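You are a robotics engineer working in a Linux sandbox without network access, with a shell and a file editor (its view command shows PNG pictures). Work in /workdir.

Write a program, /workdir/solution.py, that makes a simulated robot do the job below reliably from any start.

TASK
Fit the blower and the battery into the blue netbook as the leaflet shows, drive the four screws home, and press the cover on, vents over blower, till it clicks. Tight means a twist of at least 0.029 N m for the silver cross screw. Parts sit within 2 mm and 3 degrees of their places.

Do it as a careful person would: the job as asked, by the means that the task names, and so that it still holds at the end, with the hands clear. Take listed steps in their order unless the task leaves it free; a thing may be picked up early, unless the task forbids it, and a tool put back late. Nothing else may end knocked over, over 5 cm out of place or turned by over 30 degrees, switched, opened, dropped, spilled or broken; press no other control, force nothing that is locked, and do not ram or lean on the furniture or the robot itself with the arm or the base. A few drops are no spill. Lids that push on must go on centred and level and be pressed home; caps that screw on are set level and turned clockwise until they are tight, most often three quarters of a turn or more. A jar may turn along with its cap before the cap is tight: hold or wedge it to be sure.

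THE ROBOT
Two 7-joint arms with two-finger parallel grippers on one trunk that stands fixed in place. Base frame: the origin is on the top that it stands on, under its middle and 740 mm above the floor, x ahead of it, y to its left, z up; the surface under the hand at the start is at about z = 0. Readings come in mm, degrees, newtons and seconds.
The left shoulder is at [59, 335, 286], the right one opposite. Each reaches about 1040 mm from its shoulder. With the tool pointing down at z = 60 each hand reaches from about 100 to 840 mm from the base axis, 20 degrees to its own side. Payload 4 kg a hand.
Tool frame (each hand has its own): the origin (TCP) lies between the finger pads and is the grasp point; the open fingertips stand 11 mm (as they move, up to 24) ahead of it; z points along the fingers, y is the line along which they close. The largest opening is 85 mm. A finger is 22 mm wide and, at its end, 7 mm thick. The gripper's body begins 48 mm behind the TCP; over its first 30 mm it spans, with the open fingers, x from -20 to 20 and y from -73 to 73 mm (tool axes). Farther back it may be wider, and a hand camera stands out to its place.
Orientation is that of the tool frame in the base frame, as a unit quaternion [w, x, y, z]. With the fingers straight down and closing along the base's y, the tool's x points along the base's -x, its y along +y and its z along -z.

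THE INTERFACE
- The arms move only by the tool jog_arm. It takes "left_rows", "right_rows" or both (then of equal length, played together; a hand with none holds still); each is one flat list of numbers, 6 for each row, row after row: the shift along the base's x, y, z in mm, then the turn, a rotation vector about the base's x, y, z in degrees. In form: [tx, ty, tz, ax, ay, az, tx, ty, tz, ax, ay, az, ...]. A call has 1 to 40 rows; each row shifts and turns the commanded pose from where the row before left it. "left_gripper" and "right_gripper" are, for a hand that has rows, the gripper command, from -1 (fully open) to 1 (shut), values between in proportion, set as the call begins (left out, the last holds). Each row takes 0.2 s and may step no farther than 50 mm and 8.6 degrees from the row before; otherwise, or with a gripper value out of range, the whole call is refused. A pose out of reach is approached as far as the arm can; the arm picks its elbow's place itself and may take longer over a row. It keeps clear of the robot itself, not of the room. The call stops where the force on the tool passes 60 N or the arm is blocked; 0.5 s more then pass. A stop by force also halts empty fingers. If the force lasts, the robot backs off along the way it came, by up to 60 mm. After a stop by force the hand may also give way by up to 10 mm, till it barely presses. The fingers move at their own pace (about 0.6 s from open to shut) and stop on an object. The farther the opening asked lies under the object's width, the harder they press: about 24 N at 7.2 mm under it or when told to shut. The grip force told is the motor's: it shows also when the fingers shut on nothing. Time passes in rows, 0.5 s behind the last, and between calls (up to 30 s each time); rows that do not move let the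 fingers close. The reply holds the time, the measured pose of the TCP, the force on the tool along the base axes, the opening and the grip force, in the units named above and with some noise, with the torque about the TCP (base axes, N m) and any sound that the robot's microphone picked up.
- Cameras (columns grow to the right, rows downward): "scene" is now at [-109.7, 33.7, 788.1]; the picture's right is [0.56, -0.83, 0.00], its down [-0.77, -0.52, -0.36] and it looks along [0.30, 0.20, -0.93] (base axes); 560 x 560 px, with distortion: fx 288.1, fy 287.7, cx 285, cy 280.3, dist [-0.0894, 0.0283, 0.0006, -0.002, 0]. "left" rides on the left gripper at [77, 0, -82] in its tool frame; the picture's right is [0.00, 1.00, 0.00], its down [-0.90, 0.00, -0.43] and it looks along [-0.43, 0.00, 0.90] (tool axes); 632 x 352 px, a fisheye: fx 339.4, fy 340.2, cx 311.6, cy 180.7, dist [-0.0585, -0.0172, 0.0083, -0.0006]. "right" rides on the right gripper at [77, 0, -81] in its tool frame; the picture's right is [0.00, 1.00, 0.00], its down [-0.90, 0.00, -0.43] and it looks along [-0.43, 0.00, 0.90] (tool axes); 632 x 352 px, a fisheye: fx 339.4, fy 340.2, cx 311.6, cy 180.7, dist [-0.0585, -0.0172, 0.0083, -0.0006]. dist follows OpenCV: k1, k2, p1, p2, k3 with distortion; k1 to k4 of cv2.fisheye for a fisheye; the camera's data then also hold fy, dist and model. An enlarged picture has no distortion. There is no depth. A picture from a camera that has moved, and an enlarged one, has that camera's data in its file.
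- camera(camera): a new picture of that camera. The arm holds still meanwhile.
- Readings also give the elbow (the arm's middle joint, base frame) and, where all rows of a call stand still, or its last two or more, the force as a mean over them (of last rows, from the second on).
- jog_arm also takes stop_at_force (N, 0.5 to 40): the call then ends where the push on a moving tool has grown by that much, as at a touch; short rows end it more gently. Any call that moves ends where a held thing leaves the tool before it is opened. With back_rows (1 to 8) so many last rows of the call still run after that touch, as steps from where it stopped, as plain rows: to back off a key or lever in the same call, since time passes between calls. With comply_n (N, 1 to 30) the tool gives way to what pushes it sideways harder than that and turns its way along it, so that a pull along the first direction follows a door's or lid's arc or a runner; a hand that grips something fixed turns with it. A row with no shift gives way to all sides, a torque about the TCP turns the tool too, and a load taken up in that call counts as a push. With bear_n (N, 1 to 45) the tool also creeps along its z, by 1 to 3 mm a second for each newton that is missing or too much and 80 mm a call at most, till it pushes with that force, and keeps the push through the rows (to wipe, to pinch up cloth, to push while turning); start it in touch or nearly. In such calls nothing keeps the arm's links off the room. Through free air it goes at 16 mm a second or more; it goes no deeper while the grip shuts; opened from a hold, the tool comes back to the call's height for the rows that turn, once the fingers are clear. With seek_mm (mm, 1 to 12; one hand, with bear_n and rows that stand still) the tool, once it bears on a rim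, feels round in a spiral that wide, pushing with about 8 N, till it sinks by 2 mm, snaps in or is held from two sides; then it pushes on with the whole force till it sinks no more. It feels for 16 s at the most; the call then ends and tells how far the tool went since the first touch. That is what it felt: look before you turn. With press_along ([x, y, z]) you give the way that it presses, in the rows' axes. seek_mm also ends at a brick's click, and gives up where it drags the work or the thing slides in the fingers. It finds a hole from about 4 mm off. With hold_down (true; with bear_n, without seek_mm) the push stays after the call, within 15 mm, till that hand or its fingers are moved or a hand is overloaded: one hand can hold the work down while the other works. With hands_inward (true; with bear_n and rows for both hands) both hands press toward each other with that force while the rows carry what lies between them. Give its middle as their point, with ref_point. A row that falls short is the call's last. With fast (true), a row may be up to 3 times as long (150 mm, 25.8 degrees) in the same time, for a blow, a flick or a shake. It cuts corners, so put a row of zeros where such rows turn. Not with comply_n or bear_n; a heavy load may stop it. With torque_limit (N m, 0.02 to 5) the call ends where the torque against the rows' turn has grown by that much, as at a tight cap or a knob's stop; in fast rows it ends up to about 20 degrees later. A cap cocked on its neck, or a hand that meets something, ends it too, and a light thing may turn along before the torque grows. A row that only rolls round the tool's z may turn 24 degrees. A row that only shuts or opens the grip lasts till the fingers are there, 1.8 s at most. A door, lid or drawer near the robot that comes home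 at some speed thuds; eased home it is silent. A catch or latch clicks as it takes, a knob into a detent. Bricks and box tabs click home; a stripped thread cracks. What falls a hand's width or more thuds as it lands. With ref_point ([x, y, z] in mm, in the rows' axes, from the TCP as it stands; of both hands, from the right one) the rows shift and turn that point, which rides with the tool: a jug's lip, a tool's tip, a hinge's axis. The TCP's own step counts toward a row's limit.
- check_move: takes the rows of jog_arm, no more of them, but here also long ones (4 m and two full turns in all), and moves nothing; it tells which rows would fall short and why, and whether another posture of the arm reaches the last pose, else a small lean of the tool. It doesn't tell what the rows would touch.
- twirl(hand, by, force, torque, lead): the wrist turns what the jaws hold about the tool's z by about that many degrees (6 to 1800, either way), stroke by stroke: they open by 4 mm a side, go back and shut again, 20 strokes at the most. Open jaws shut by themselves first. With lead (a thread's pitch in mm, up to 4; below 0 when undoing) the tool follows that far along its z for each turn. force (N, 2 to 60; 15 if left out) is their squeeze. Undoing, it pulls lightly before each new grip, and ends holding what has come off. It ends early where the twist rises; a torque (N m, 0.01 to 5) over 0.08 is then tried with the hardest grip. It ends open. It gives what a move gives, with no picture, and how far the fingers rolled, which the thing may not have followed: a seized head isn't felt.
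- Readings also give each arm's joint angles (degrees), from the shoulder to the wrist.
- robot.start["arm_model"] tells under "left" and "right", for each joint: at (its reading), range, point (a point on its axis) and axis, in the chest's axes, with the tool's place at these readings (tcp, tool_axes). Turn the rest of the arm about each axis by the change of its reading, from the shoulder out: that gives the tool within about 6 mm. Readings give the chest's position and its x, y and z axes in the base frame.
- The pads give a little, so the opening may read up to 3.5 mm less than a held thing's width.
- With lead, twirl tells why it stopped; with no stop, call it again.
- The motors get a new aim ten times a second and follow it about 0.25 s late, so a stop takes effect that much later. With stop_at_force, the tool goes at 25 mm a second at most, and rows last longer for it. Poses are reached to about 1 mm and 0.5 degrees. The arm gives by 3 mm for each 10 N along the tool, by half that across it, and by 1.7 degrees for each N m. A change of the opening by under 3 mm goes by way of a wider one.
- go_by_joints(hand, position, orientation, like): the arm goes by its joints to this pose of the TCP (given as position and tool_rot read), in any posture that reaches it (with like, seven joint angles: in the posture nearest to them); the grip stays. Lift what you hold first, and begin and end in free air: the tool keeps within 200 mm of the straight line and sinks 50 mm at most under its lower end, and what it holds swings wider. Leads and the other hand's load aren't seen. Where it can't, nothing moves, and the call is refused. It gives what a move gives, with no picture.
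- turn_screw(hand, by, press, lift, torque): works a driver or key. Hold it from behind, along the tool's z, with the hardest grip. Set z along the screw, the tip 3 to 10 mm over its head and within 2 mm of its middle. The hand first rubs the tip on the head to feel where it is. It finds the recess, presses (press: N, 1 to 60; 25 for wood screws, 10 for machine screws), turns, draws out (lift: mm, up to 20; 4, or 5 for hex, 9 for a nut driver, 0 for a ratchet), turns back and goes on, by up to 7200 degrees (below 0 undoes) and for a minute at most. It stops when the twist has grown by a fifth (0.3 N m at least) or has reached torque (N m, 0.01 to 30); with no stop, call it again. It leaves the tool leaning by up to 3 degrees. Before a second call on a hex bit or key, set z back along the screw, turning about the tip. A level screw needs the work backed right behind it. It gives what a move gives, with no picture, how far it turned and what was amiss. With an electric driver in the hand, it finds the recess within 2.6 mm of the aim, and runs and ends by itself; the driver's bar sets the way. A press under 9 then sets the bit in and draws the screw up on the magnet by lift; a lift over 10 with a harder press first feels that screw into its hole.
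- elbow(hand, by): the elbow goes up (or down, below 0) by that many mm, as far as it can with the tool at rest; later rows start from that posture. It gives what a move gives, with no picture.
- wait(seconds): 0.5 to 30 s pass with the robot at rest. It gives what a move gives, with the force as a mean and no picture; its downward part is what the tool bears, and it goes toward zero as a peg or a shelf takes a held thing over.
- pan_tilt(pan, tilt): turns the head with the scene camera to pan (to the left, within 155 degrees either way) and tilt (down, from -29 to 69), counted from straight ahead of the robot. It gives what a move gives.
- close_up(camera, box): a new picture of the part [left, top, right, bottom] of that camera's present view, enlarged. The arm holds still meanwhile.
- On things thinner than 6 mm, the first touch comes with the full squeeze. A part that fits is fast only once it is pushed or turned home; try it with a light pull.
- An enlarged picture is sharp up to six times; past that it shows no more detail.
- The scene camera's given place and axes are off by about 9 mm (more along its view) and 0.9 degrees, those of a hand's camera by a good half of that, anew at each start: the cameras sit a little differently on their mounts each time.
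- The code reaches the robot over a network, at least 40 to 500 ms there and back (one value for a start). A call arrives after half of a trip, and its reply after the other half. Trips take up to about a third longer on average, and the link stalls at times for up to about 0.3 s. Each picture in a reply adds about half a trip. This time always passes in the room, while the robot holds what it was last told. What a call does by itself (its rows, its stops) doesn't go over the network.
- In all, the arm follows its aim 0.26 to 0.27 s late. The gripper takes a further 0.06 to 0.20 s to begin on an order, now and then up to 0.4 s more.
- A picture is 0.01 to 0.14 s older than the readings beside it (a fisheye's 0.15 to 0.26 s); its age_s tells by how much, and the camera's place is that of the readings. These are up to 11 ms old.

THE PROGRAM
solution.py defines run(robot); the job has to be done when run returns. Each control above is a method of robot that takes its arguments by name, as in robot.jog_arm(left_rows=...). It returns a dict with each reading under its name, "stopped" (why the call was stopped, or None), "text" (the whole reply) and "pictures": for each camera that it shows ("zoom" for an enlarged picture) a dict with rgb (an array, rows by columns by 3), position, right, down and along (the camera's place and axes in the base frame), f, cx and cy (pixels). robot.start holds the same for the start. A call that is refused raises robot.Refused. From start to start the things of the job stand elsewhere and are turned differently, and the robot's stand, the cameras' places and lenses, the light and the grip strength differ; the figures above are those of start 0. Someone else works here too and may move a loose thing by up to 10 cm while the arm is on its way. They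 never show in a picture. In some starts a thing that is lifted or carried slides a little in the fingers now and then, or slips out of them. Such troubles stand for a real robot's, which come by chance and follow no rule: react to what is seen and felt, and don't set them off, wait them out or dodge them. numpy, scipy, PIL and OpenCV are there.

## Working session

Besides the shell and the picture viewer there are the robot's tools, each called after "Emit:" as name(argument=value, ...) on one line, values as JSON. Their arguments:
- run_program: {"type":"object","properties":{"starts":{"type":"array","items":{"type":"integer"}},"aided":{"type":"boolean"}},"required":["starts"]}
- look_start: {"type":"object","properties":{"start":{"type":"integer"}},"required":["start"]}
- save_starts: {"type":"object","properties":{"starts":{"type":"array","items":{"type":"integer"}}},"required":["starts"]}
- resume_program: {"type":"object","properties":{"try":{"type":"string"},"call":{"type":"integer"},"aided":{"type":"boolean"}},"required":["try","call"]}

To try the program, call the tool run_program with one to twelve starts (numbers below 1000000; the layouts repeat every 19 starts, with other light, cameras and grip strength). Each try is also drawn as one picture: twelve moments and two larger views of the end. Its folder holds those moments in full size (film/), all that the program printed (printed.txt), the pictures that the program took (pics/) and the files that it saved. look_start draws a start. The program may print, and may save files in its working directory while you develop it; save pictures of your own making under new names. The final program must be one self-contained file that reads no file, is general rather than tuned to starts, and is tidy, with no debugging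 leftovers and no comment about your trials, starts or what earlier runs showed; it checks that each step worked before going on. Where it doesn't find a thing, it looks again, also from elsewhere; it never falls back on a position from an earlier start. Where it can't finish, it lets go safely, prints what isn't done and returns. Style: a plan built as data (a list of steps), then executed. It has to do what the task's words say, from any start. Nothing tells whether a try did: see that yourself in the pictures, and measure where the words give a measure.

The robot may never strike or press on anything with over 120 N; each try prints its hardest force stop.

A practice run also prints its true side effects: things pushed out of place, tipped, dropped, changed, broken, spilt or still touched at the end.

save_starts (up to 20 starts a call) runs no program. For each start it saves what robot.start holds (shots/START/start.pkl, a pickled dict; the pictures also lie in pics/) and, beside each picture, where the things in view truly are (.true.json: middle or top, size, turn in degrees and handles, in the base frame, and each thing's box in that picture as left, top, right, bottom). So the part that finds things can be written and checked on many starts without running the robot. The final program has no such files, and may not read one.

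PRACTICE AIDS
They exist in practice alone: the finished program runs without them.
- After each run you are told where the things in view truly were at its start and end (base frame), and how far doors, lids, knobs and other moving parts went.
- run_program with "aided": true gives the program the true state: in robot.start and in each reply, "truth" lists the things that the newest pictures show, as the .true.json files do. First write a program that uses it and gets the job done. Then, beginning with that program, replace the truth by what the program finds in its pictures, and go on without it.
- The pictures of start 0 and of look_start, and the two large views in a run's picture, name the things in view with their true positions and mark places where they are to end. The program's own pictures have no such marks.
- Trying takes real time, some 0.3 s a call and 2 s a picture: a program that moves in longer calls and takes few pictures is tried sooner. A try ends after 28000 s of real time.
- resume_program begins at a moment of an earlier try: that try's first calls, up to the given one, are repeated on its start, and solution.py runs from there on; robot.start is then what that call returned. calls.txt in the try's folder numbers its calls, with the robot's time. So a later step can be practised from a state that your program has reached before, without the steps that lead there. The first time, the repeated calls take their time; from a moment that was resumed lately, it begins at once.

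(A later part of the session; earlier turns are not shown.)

View /tmp/s1.png

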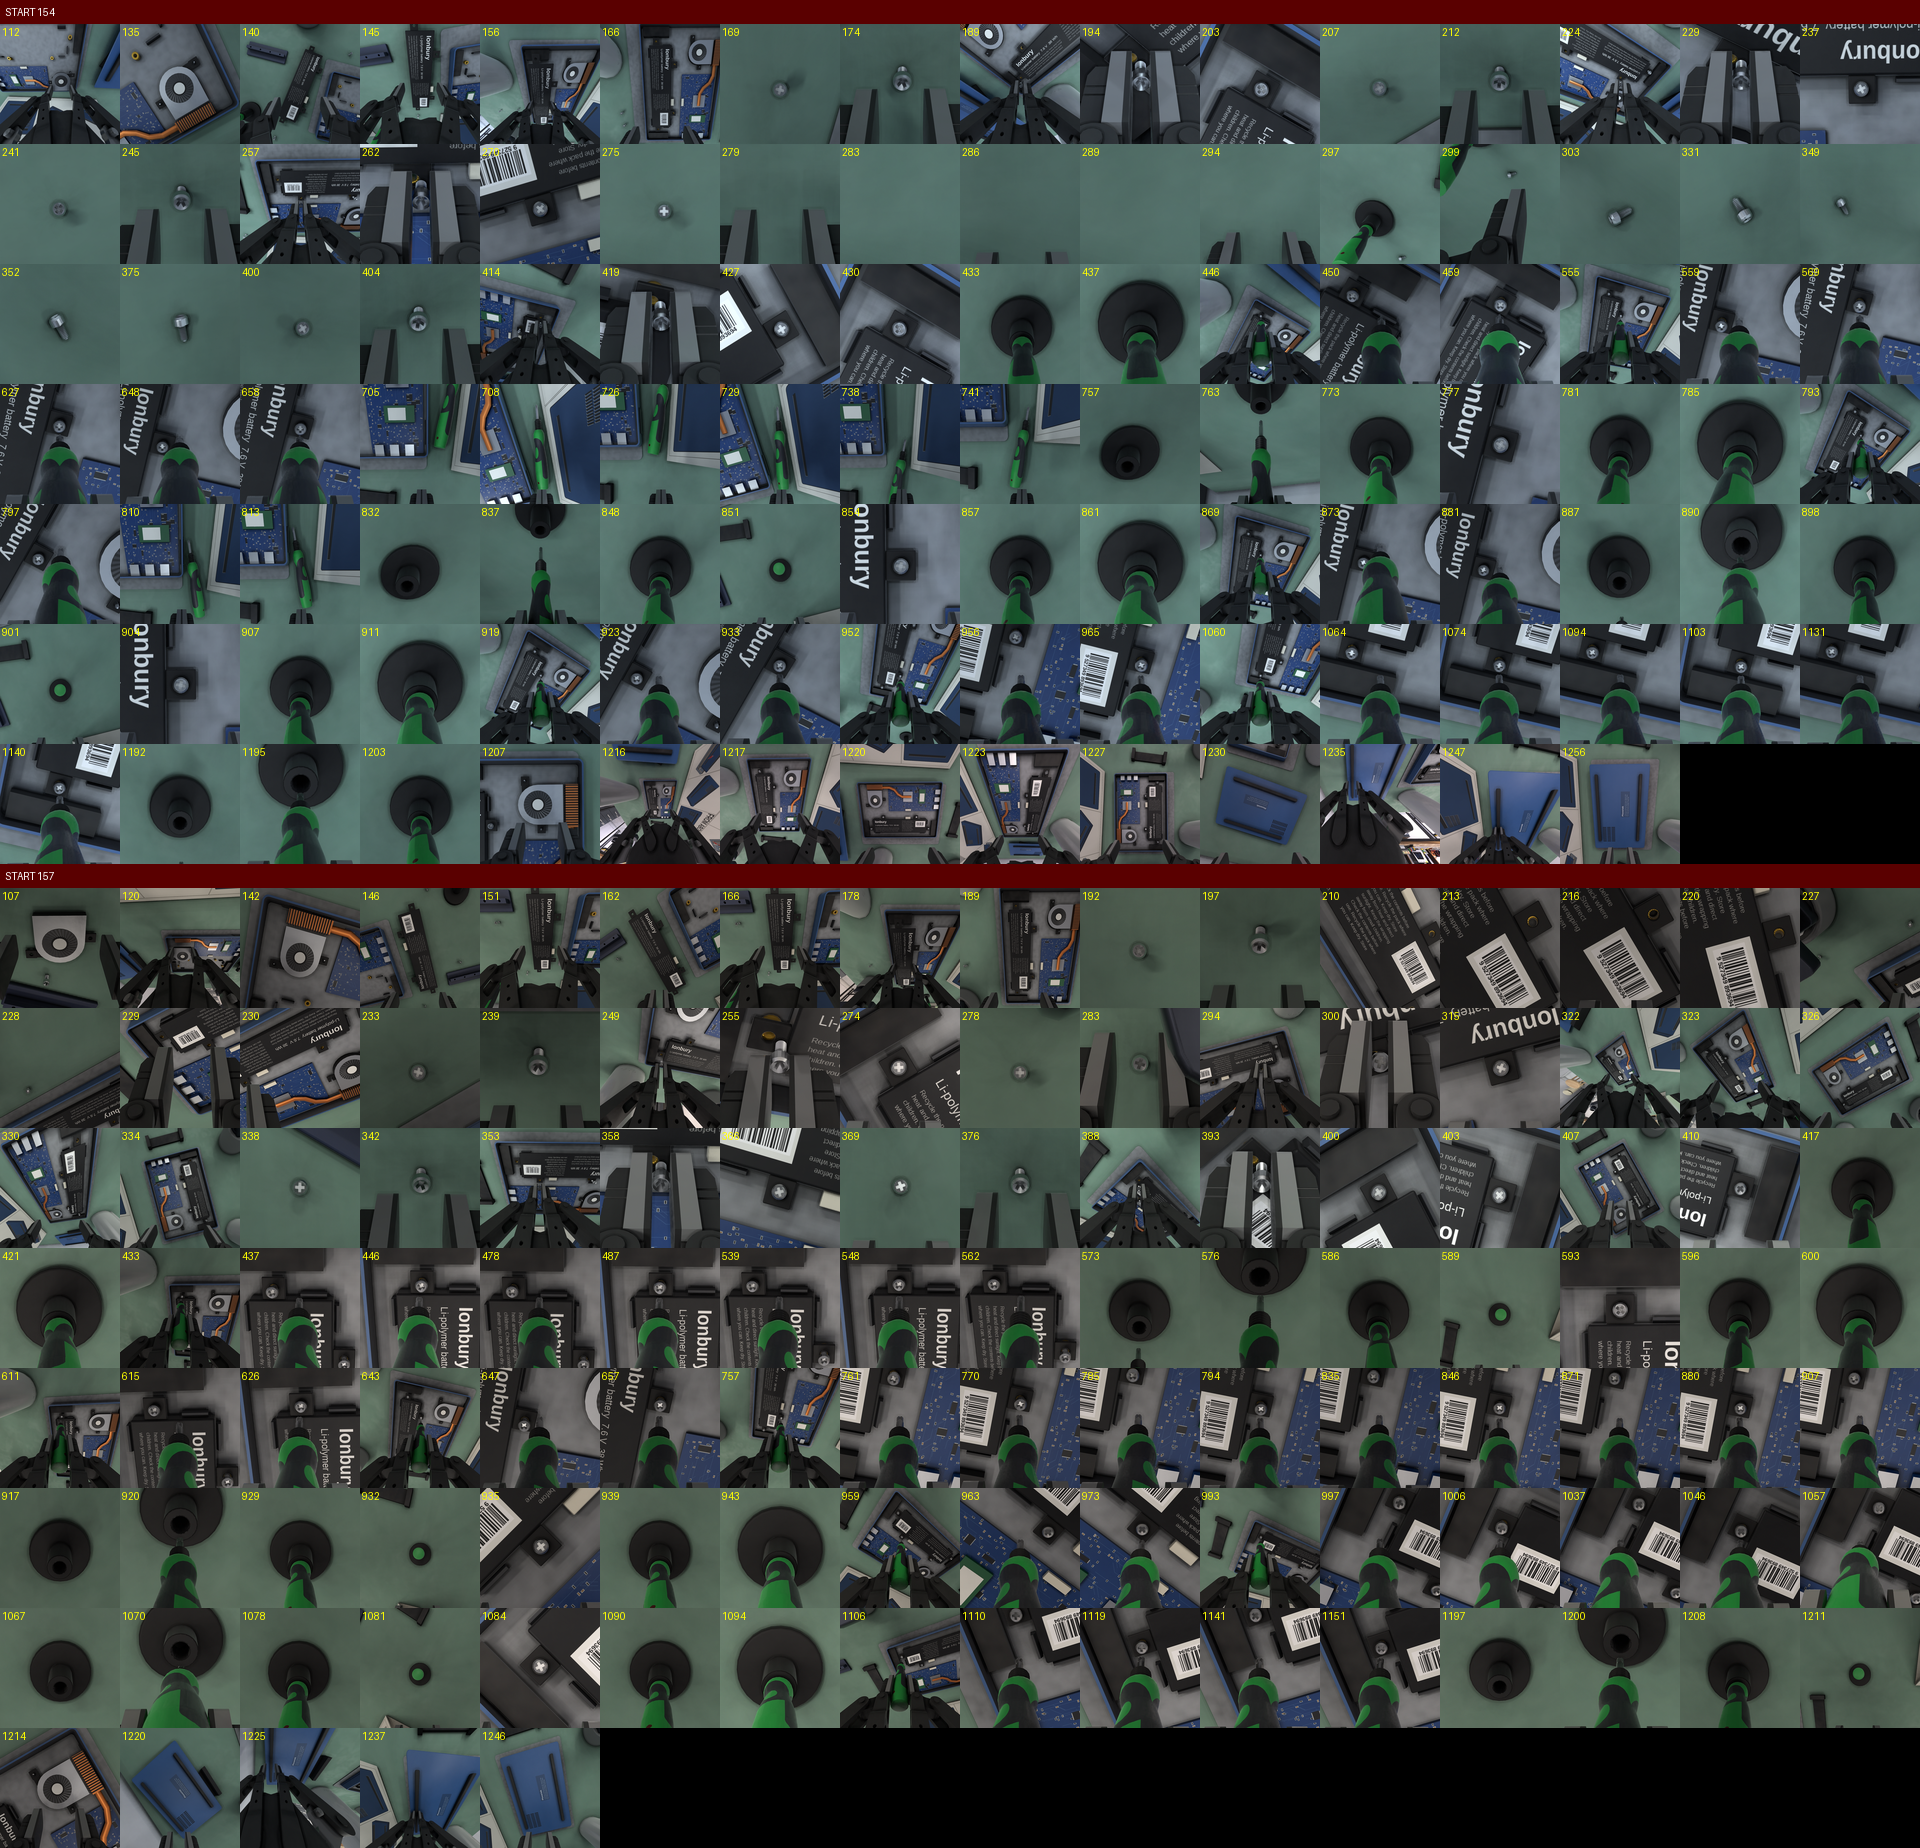

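View /tmp/s2.png

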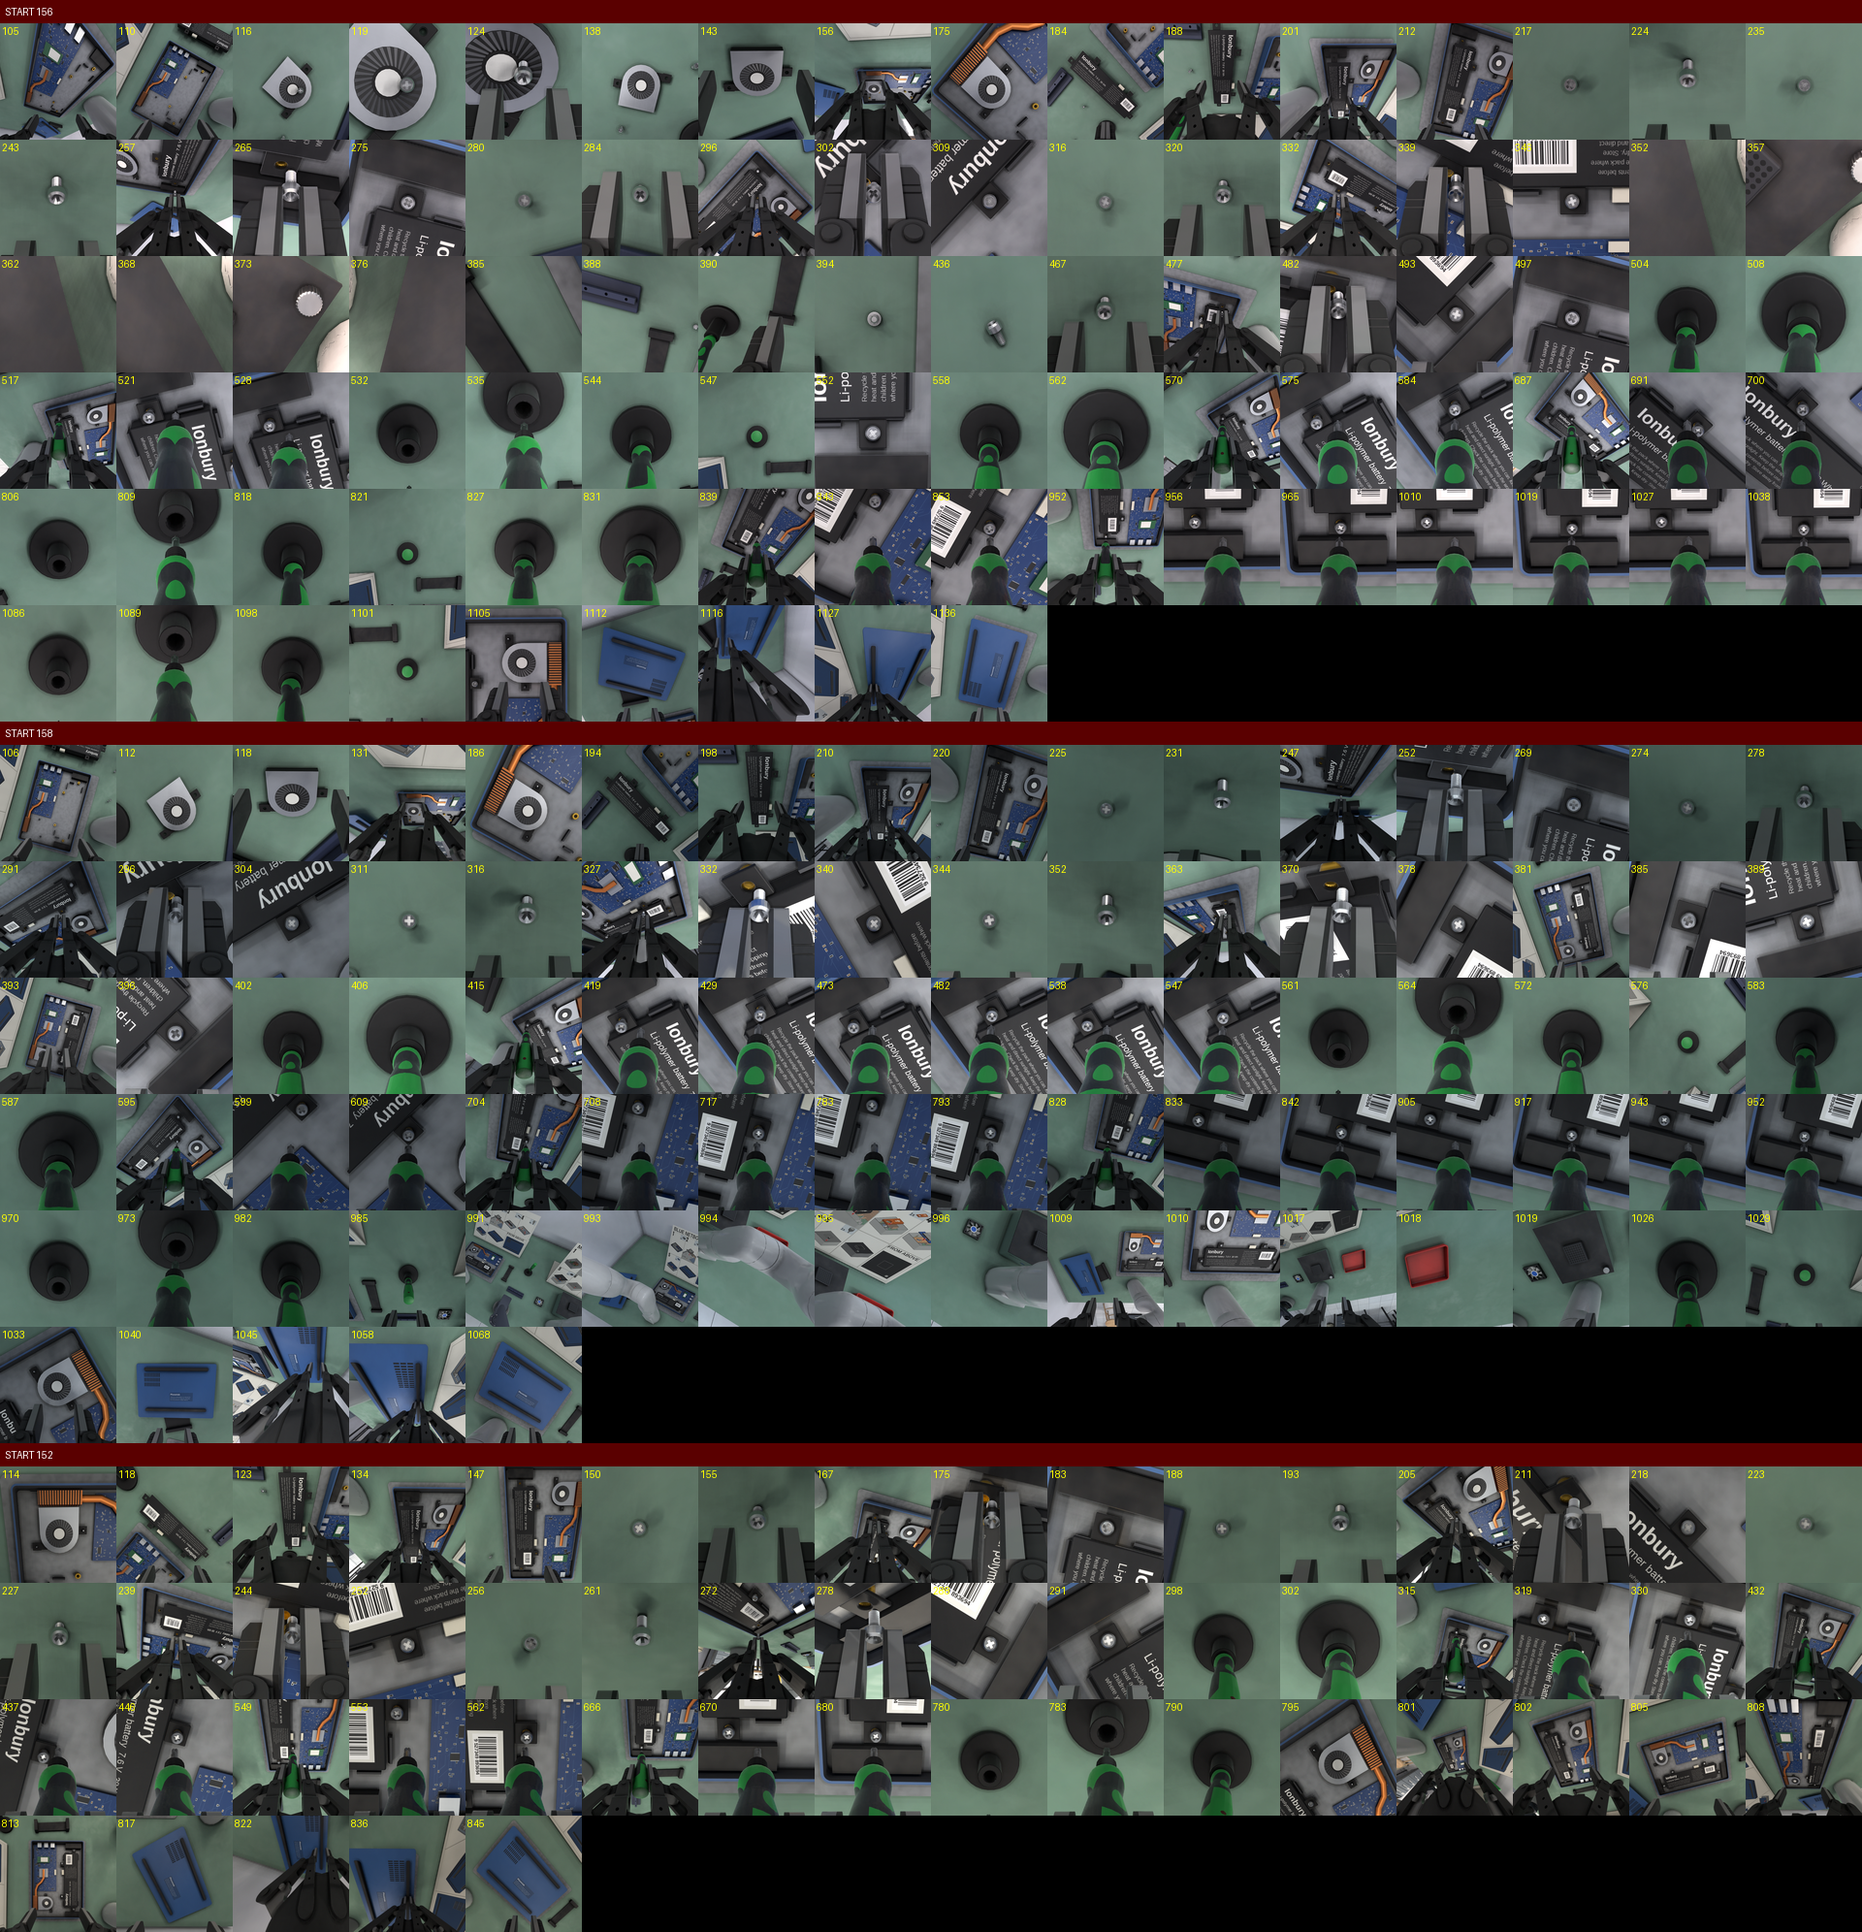

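View /tmp/s3.png

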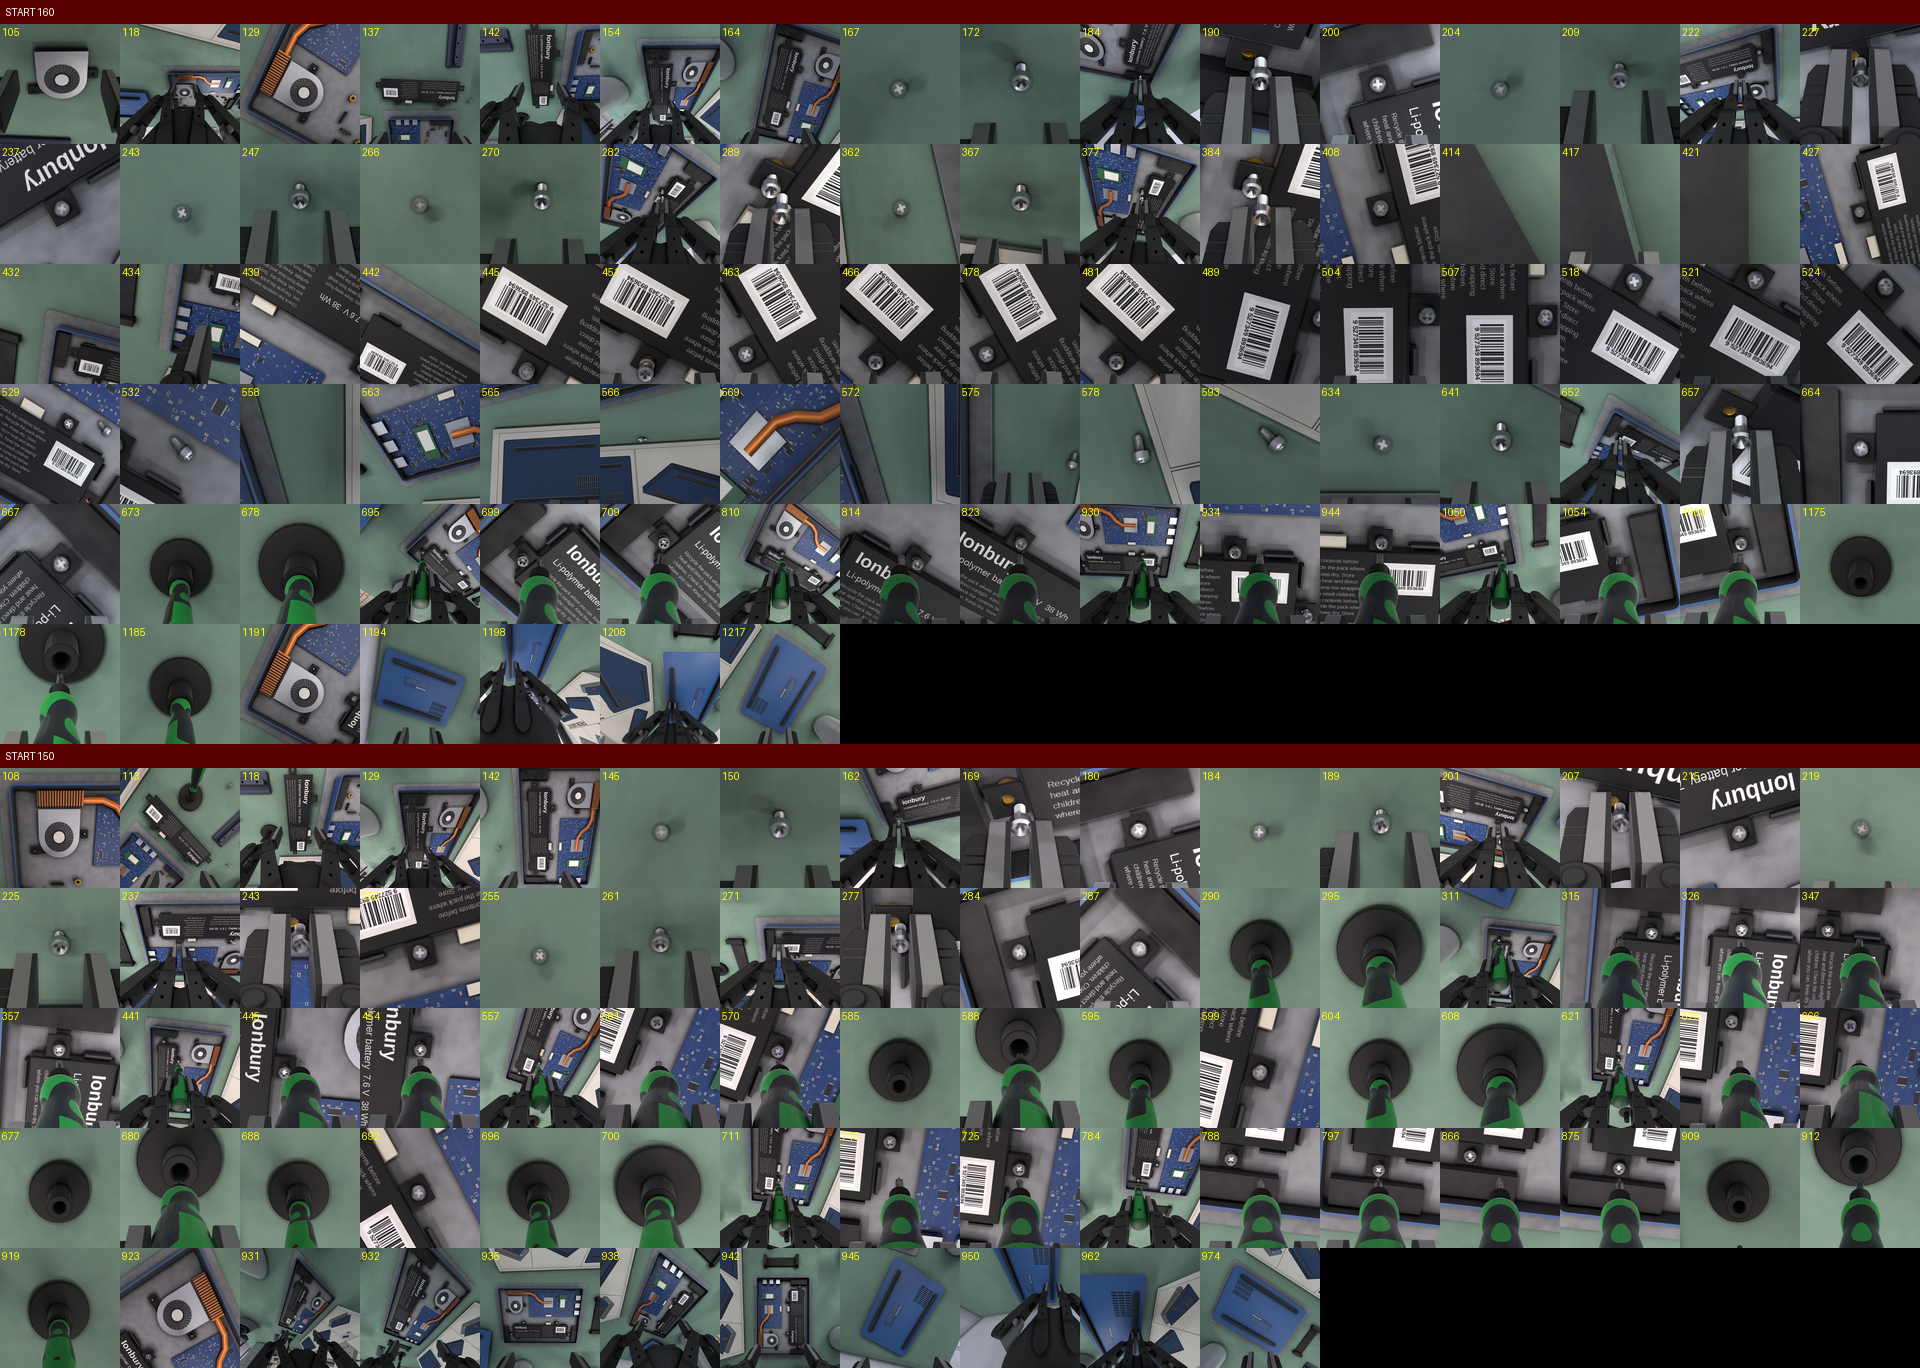

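View /tmp/s4.png

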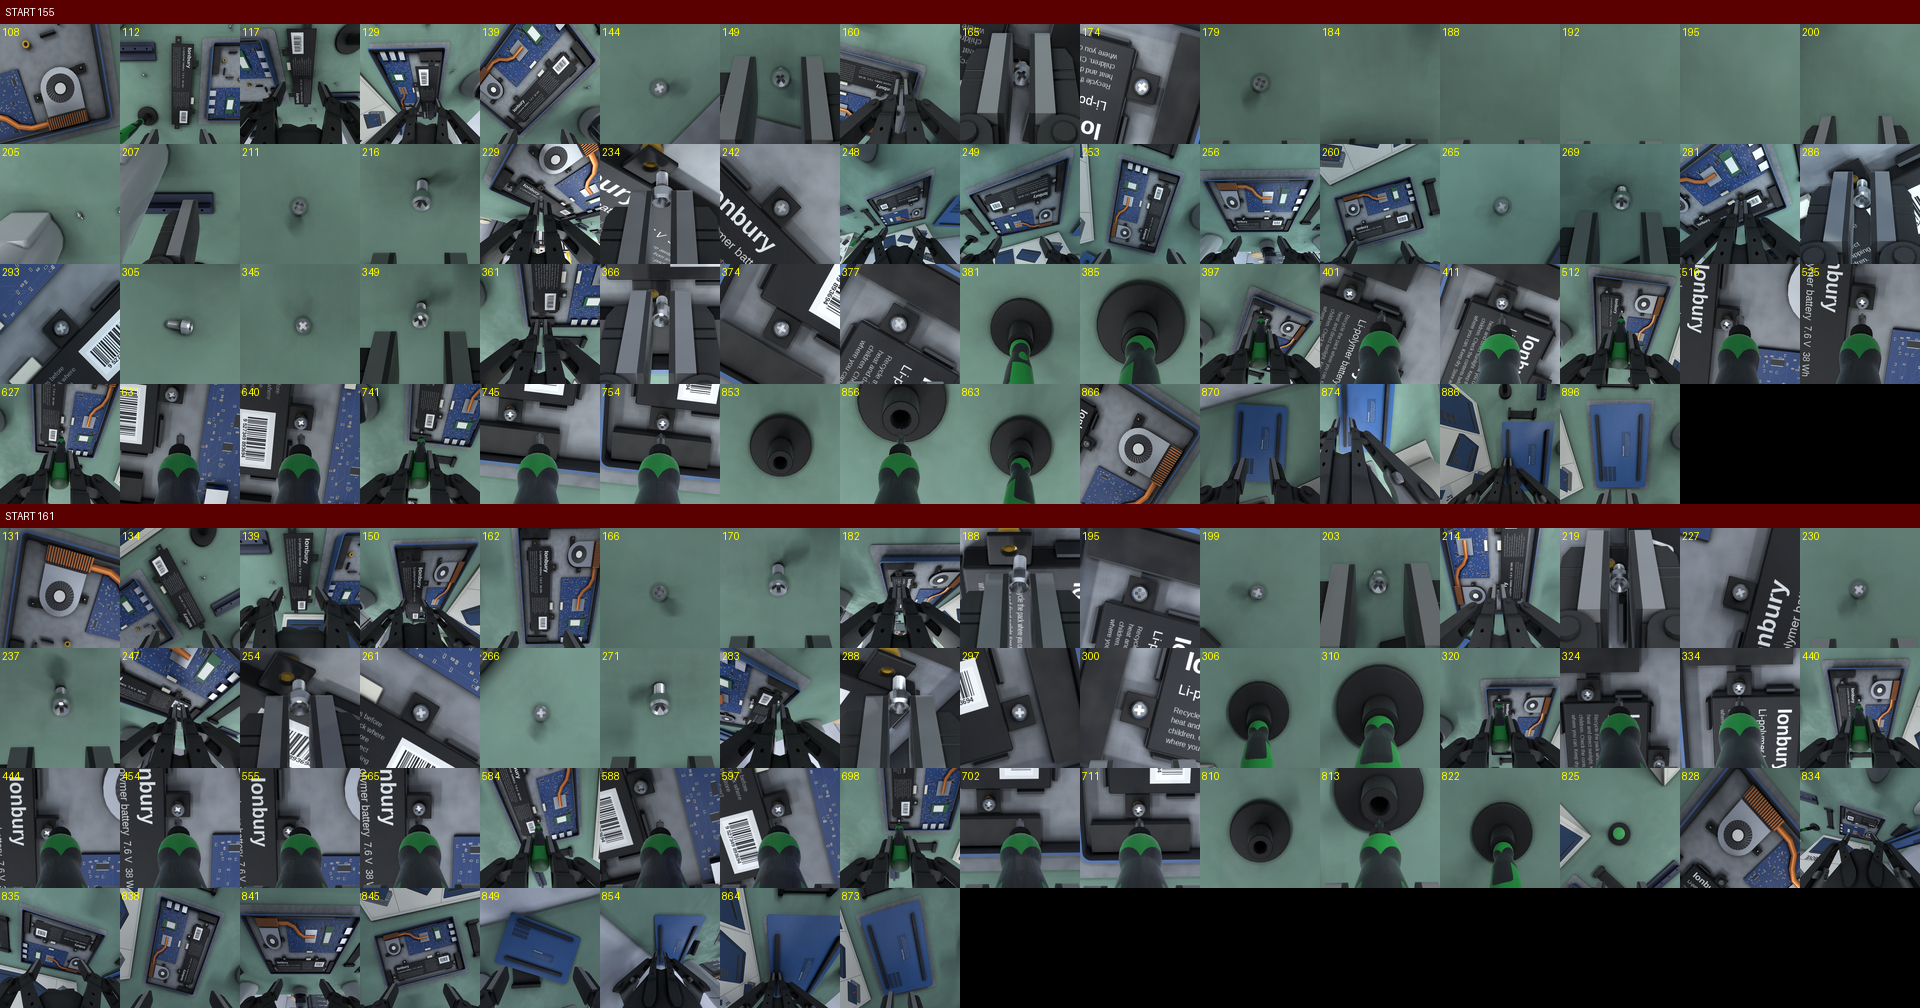

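```bash
cd /workdir; for s in 150 155 161; do cmp solution.py runs/060_start$s/solution.py && echo "same as tried $s"; done; grep -nE "open\(|pickle|truth|\.json|imread|import os|TODO|debug|start [0-9]|trial" solution.py; echo "--prints"; grep -n "print(" solution.py; echo "--imports"; grep -nE "^(import|from) " solution.py; python -c "import ast;ast.parse(open('solution.py').read());print('parses')"; head -20 solution.py
```

```text
same as tried 150
same as tried 155
same as tried 161
499:        trial = posed(values)
500:        misses = np.concatenate([np.sum((m.view.pixels(apply(trial, m.points)) - m.pixels) * m.across, 1)[m.found]
1121:        trials = [(lift, 0, 0) for lift in {0.0, rise}]
1122:        trials += [(0, roll, swing) for roll in np.linspace(0, stroke, 5) for swing in (0, 40, -40) if stroke]
1128:            for lift, roll, swing in trials:
--prints
2818:        print("All steps are done.")
2821:    print(f"Stopped ({trouble}). Not done: " + "; ".join(step.words for step in plan if not step.done()) + ".")
--imports
11:import contextlib
12:import itertools
13:from collections import Counter, namedtuple
14:from functools import partial
15:from operator import contains
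17:import cv2
18:import numpy as np
19:from scipy.optimize import least_squares
20:from scipy.spatial.transform import Rotation
parses
"""Fits a blower and a battery into a netbook, drives the battery's four screws home and presses the cover on.

Things are found by matching painted models to enlarged pictures, and measured by fitting the models' edges.
One arm works at a time, along routes that keep clear of everything seen. Each seat is felt for, and each
result is checked in a picture, by the twist or by the click. The plan is the list of steps at the end.

Lengths are in mm, angles in degrees and forces in N. A pose is a 4 x 4 matrix, in the base frame unless said
otherwise. A thing's own axes are called u and v where they are level; u runs along its length.
"""

import contextlib
import itertools
from collections import Counter, namedtuple
from functools import partial
from operator import contains

import cv2
import numpy as np
from scipy.optimize import least_squares
from scipy.spatial.transform import Rotation
```

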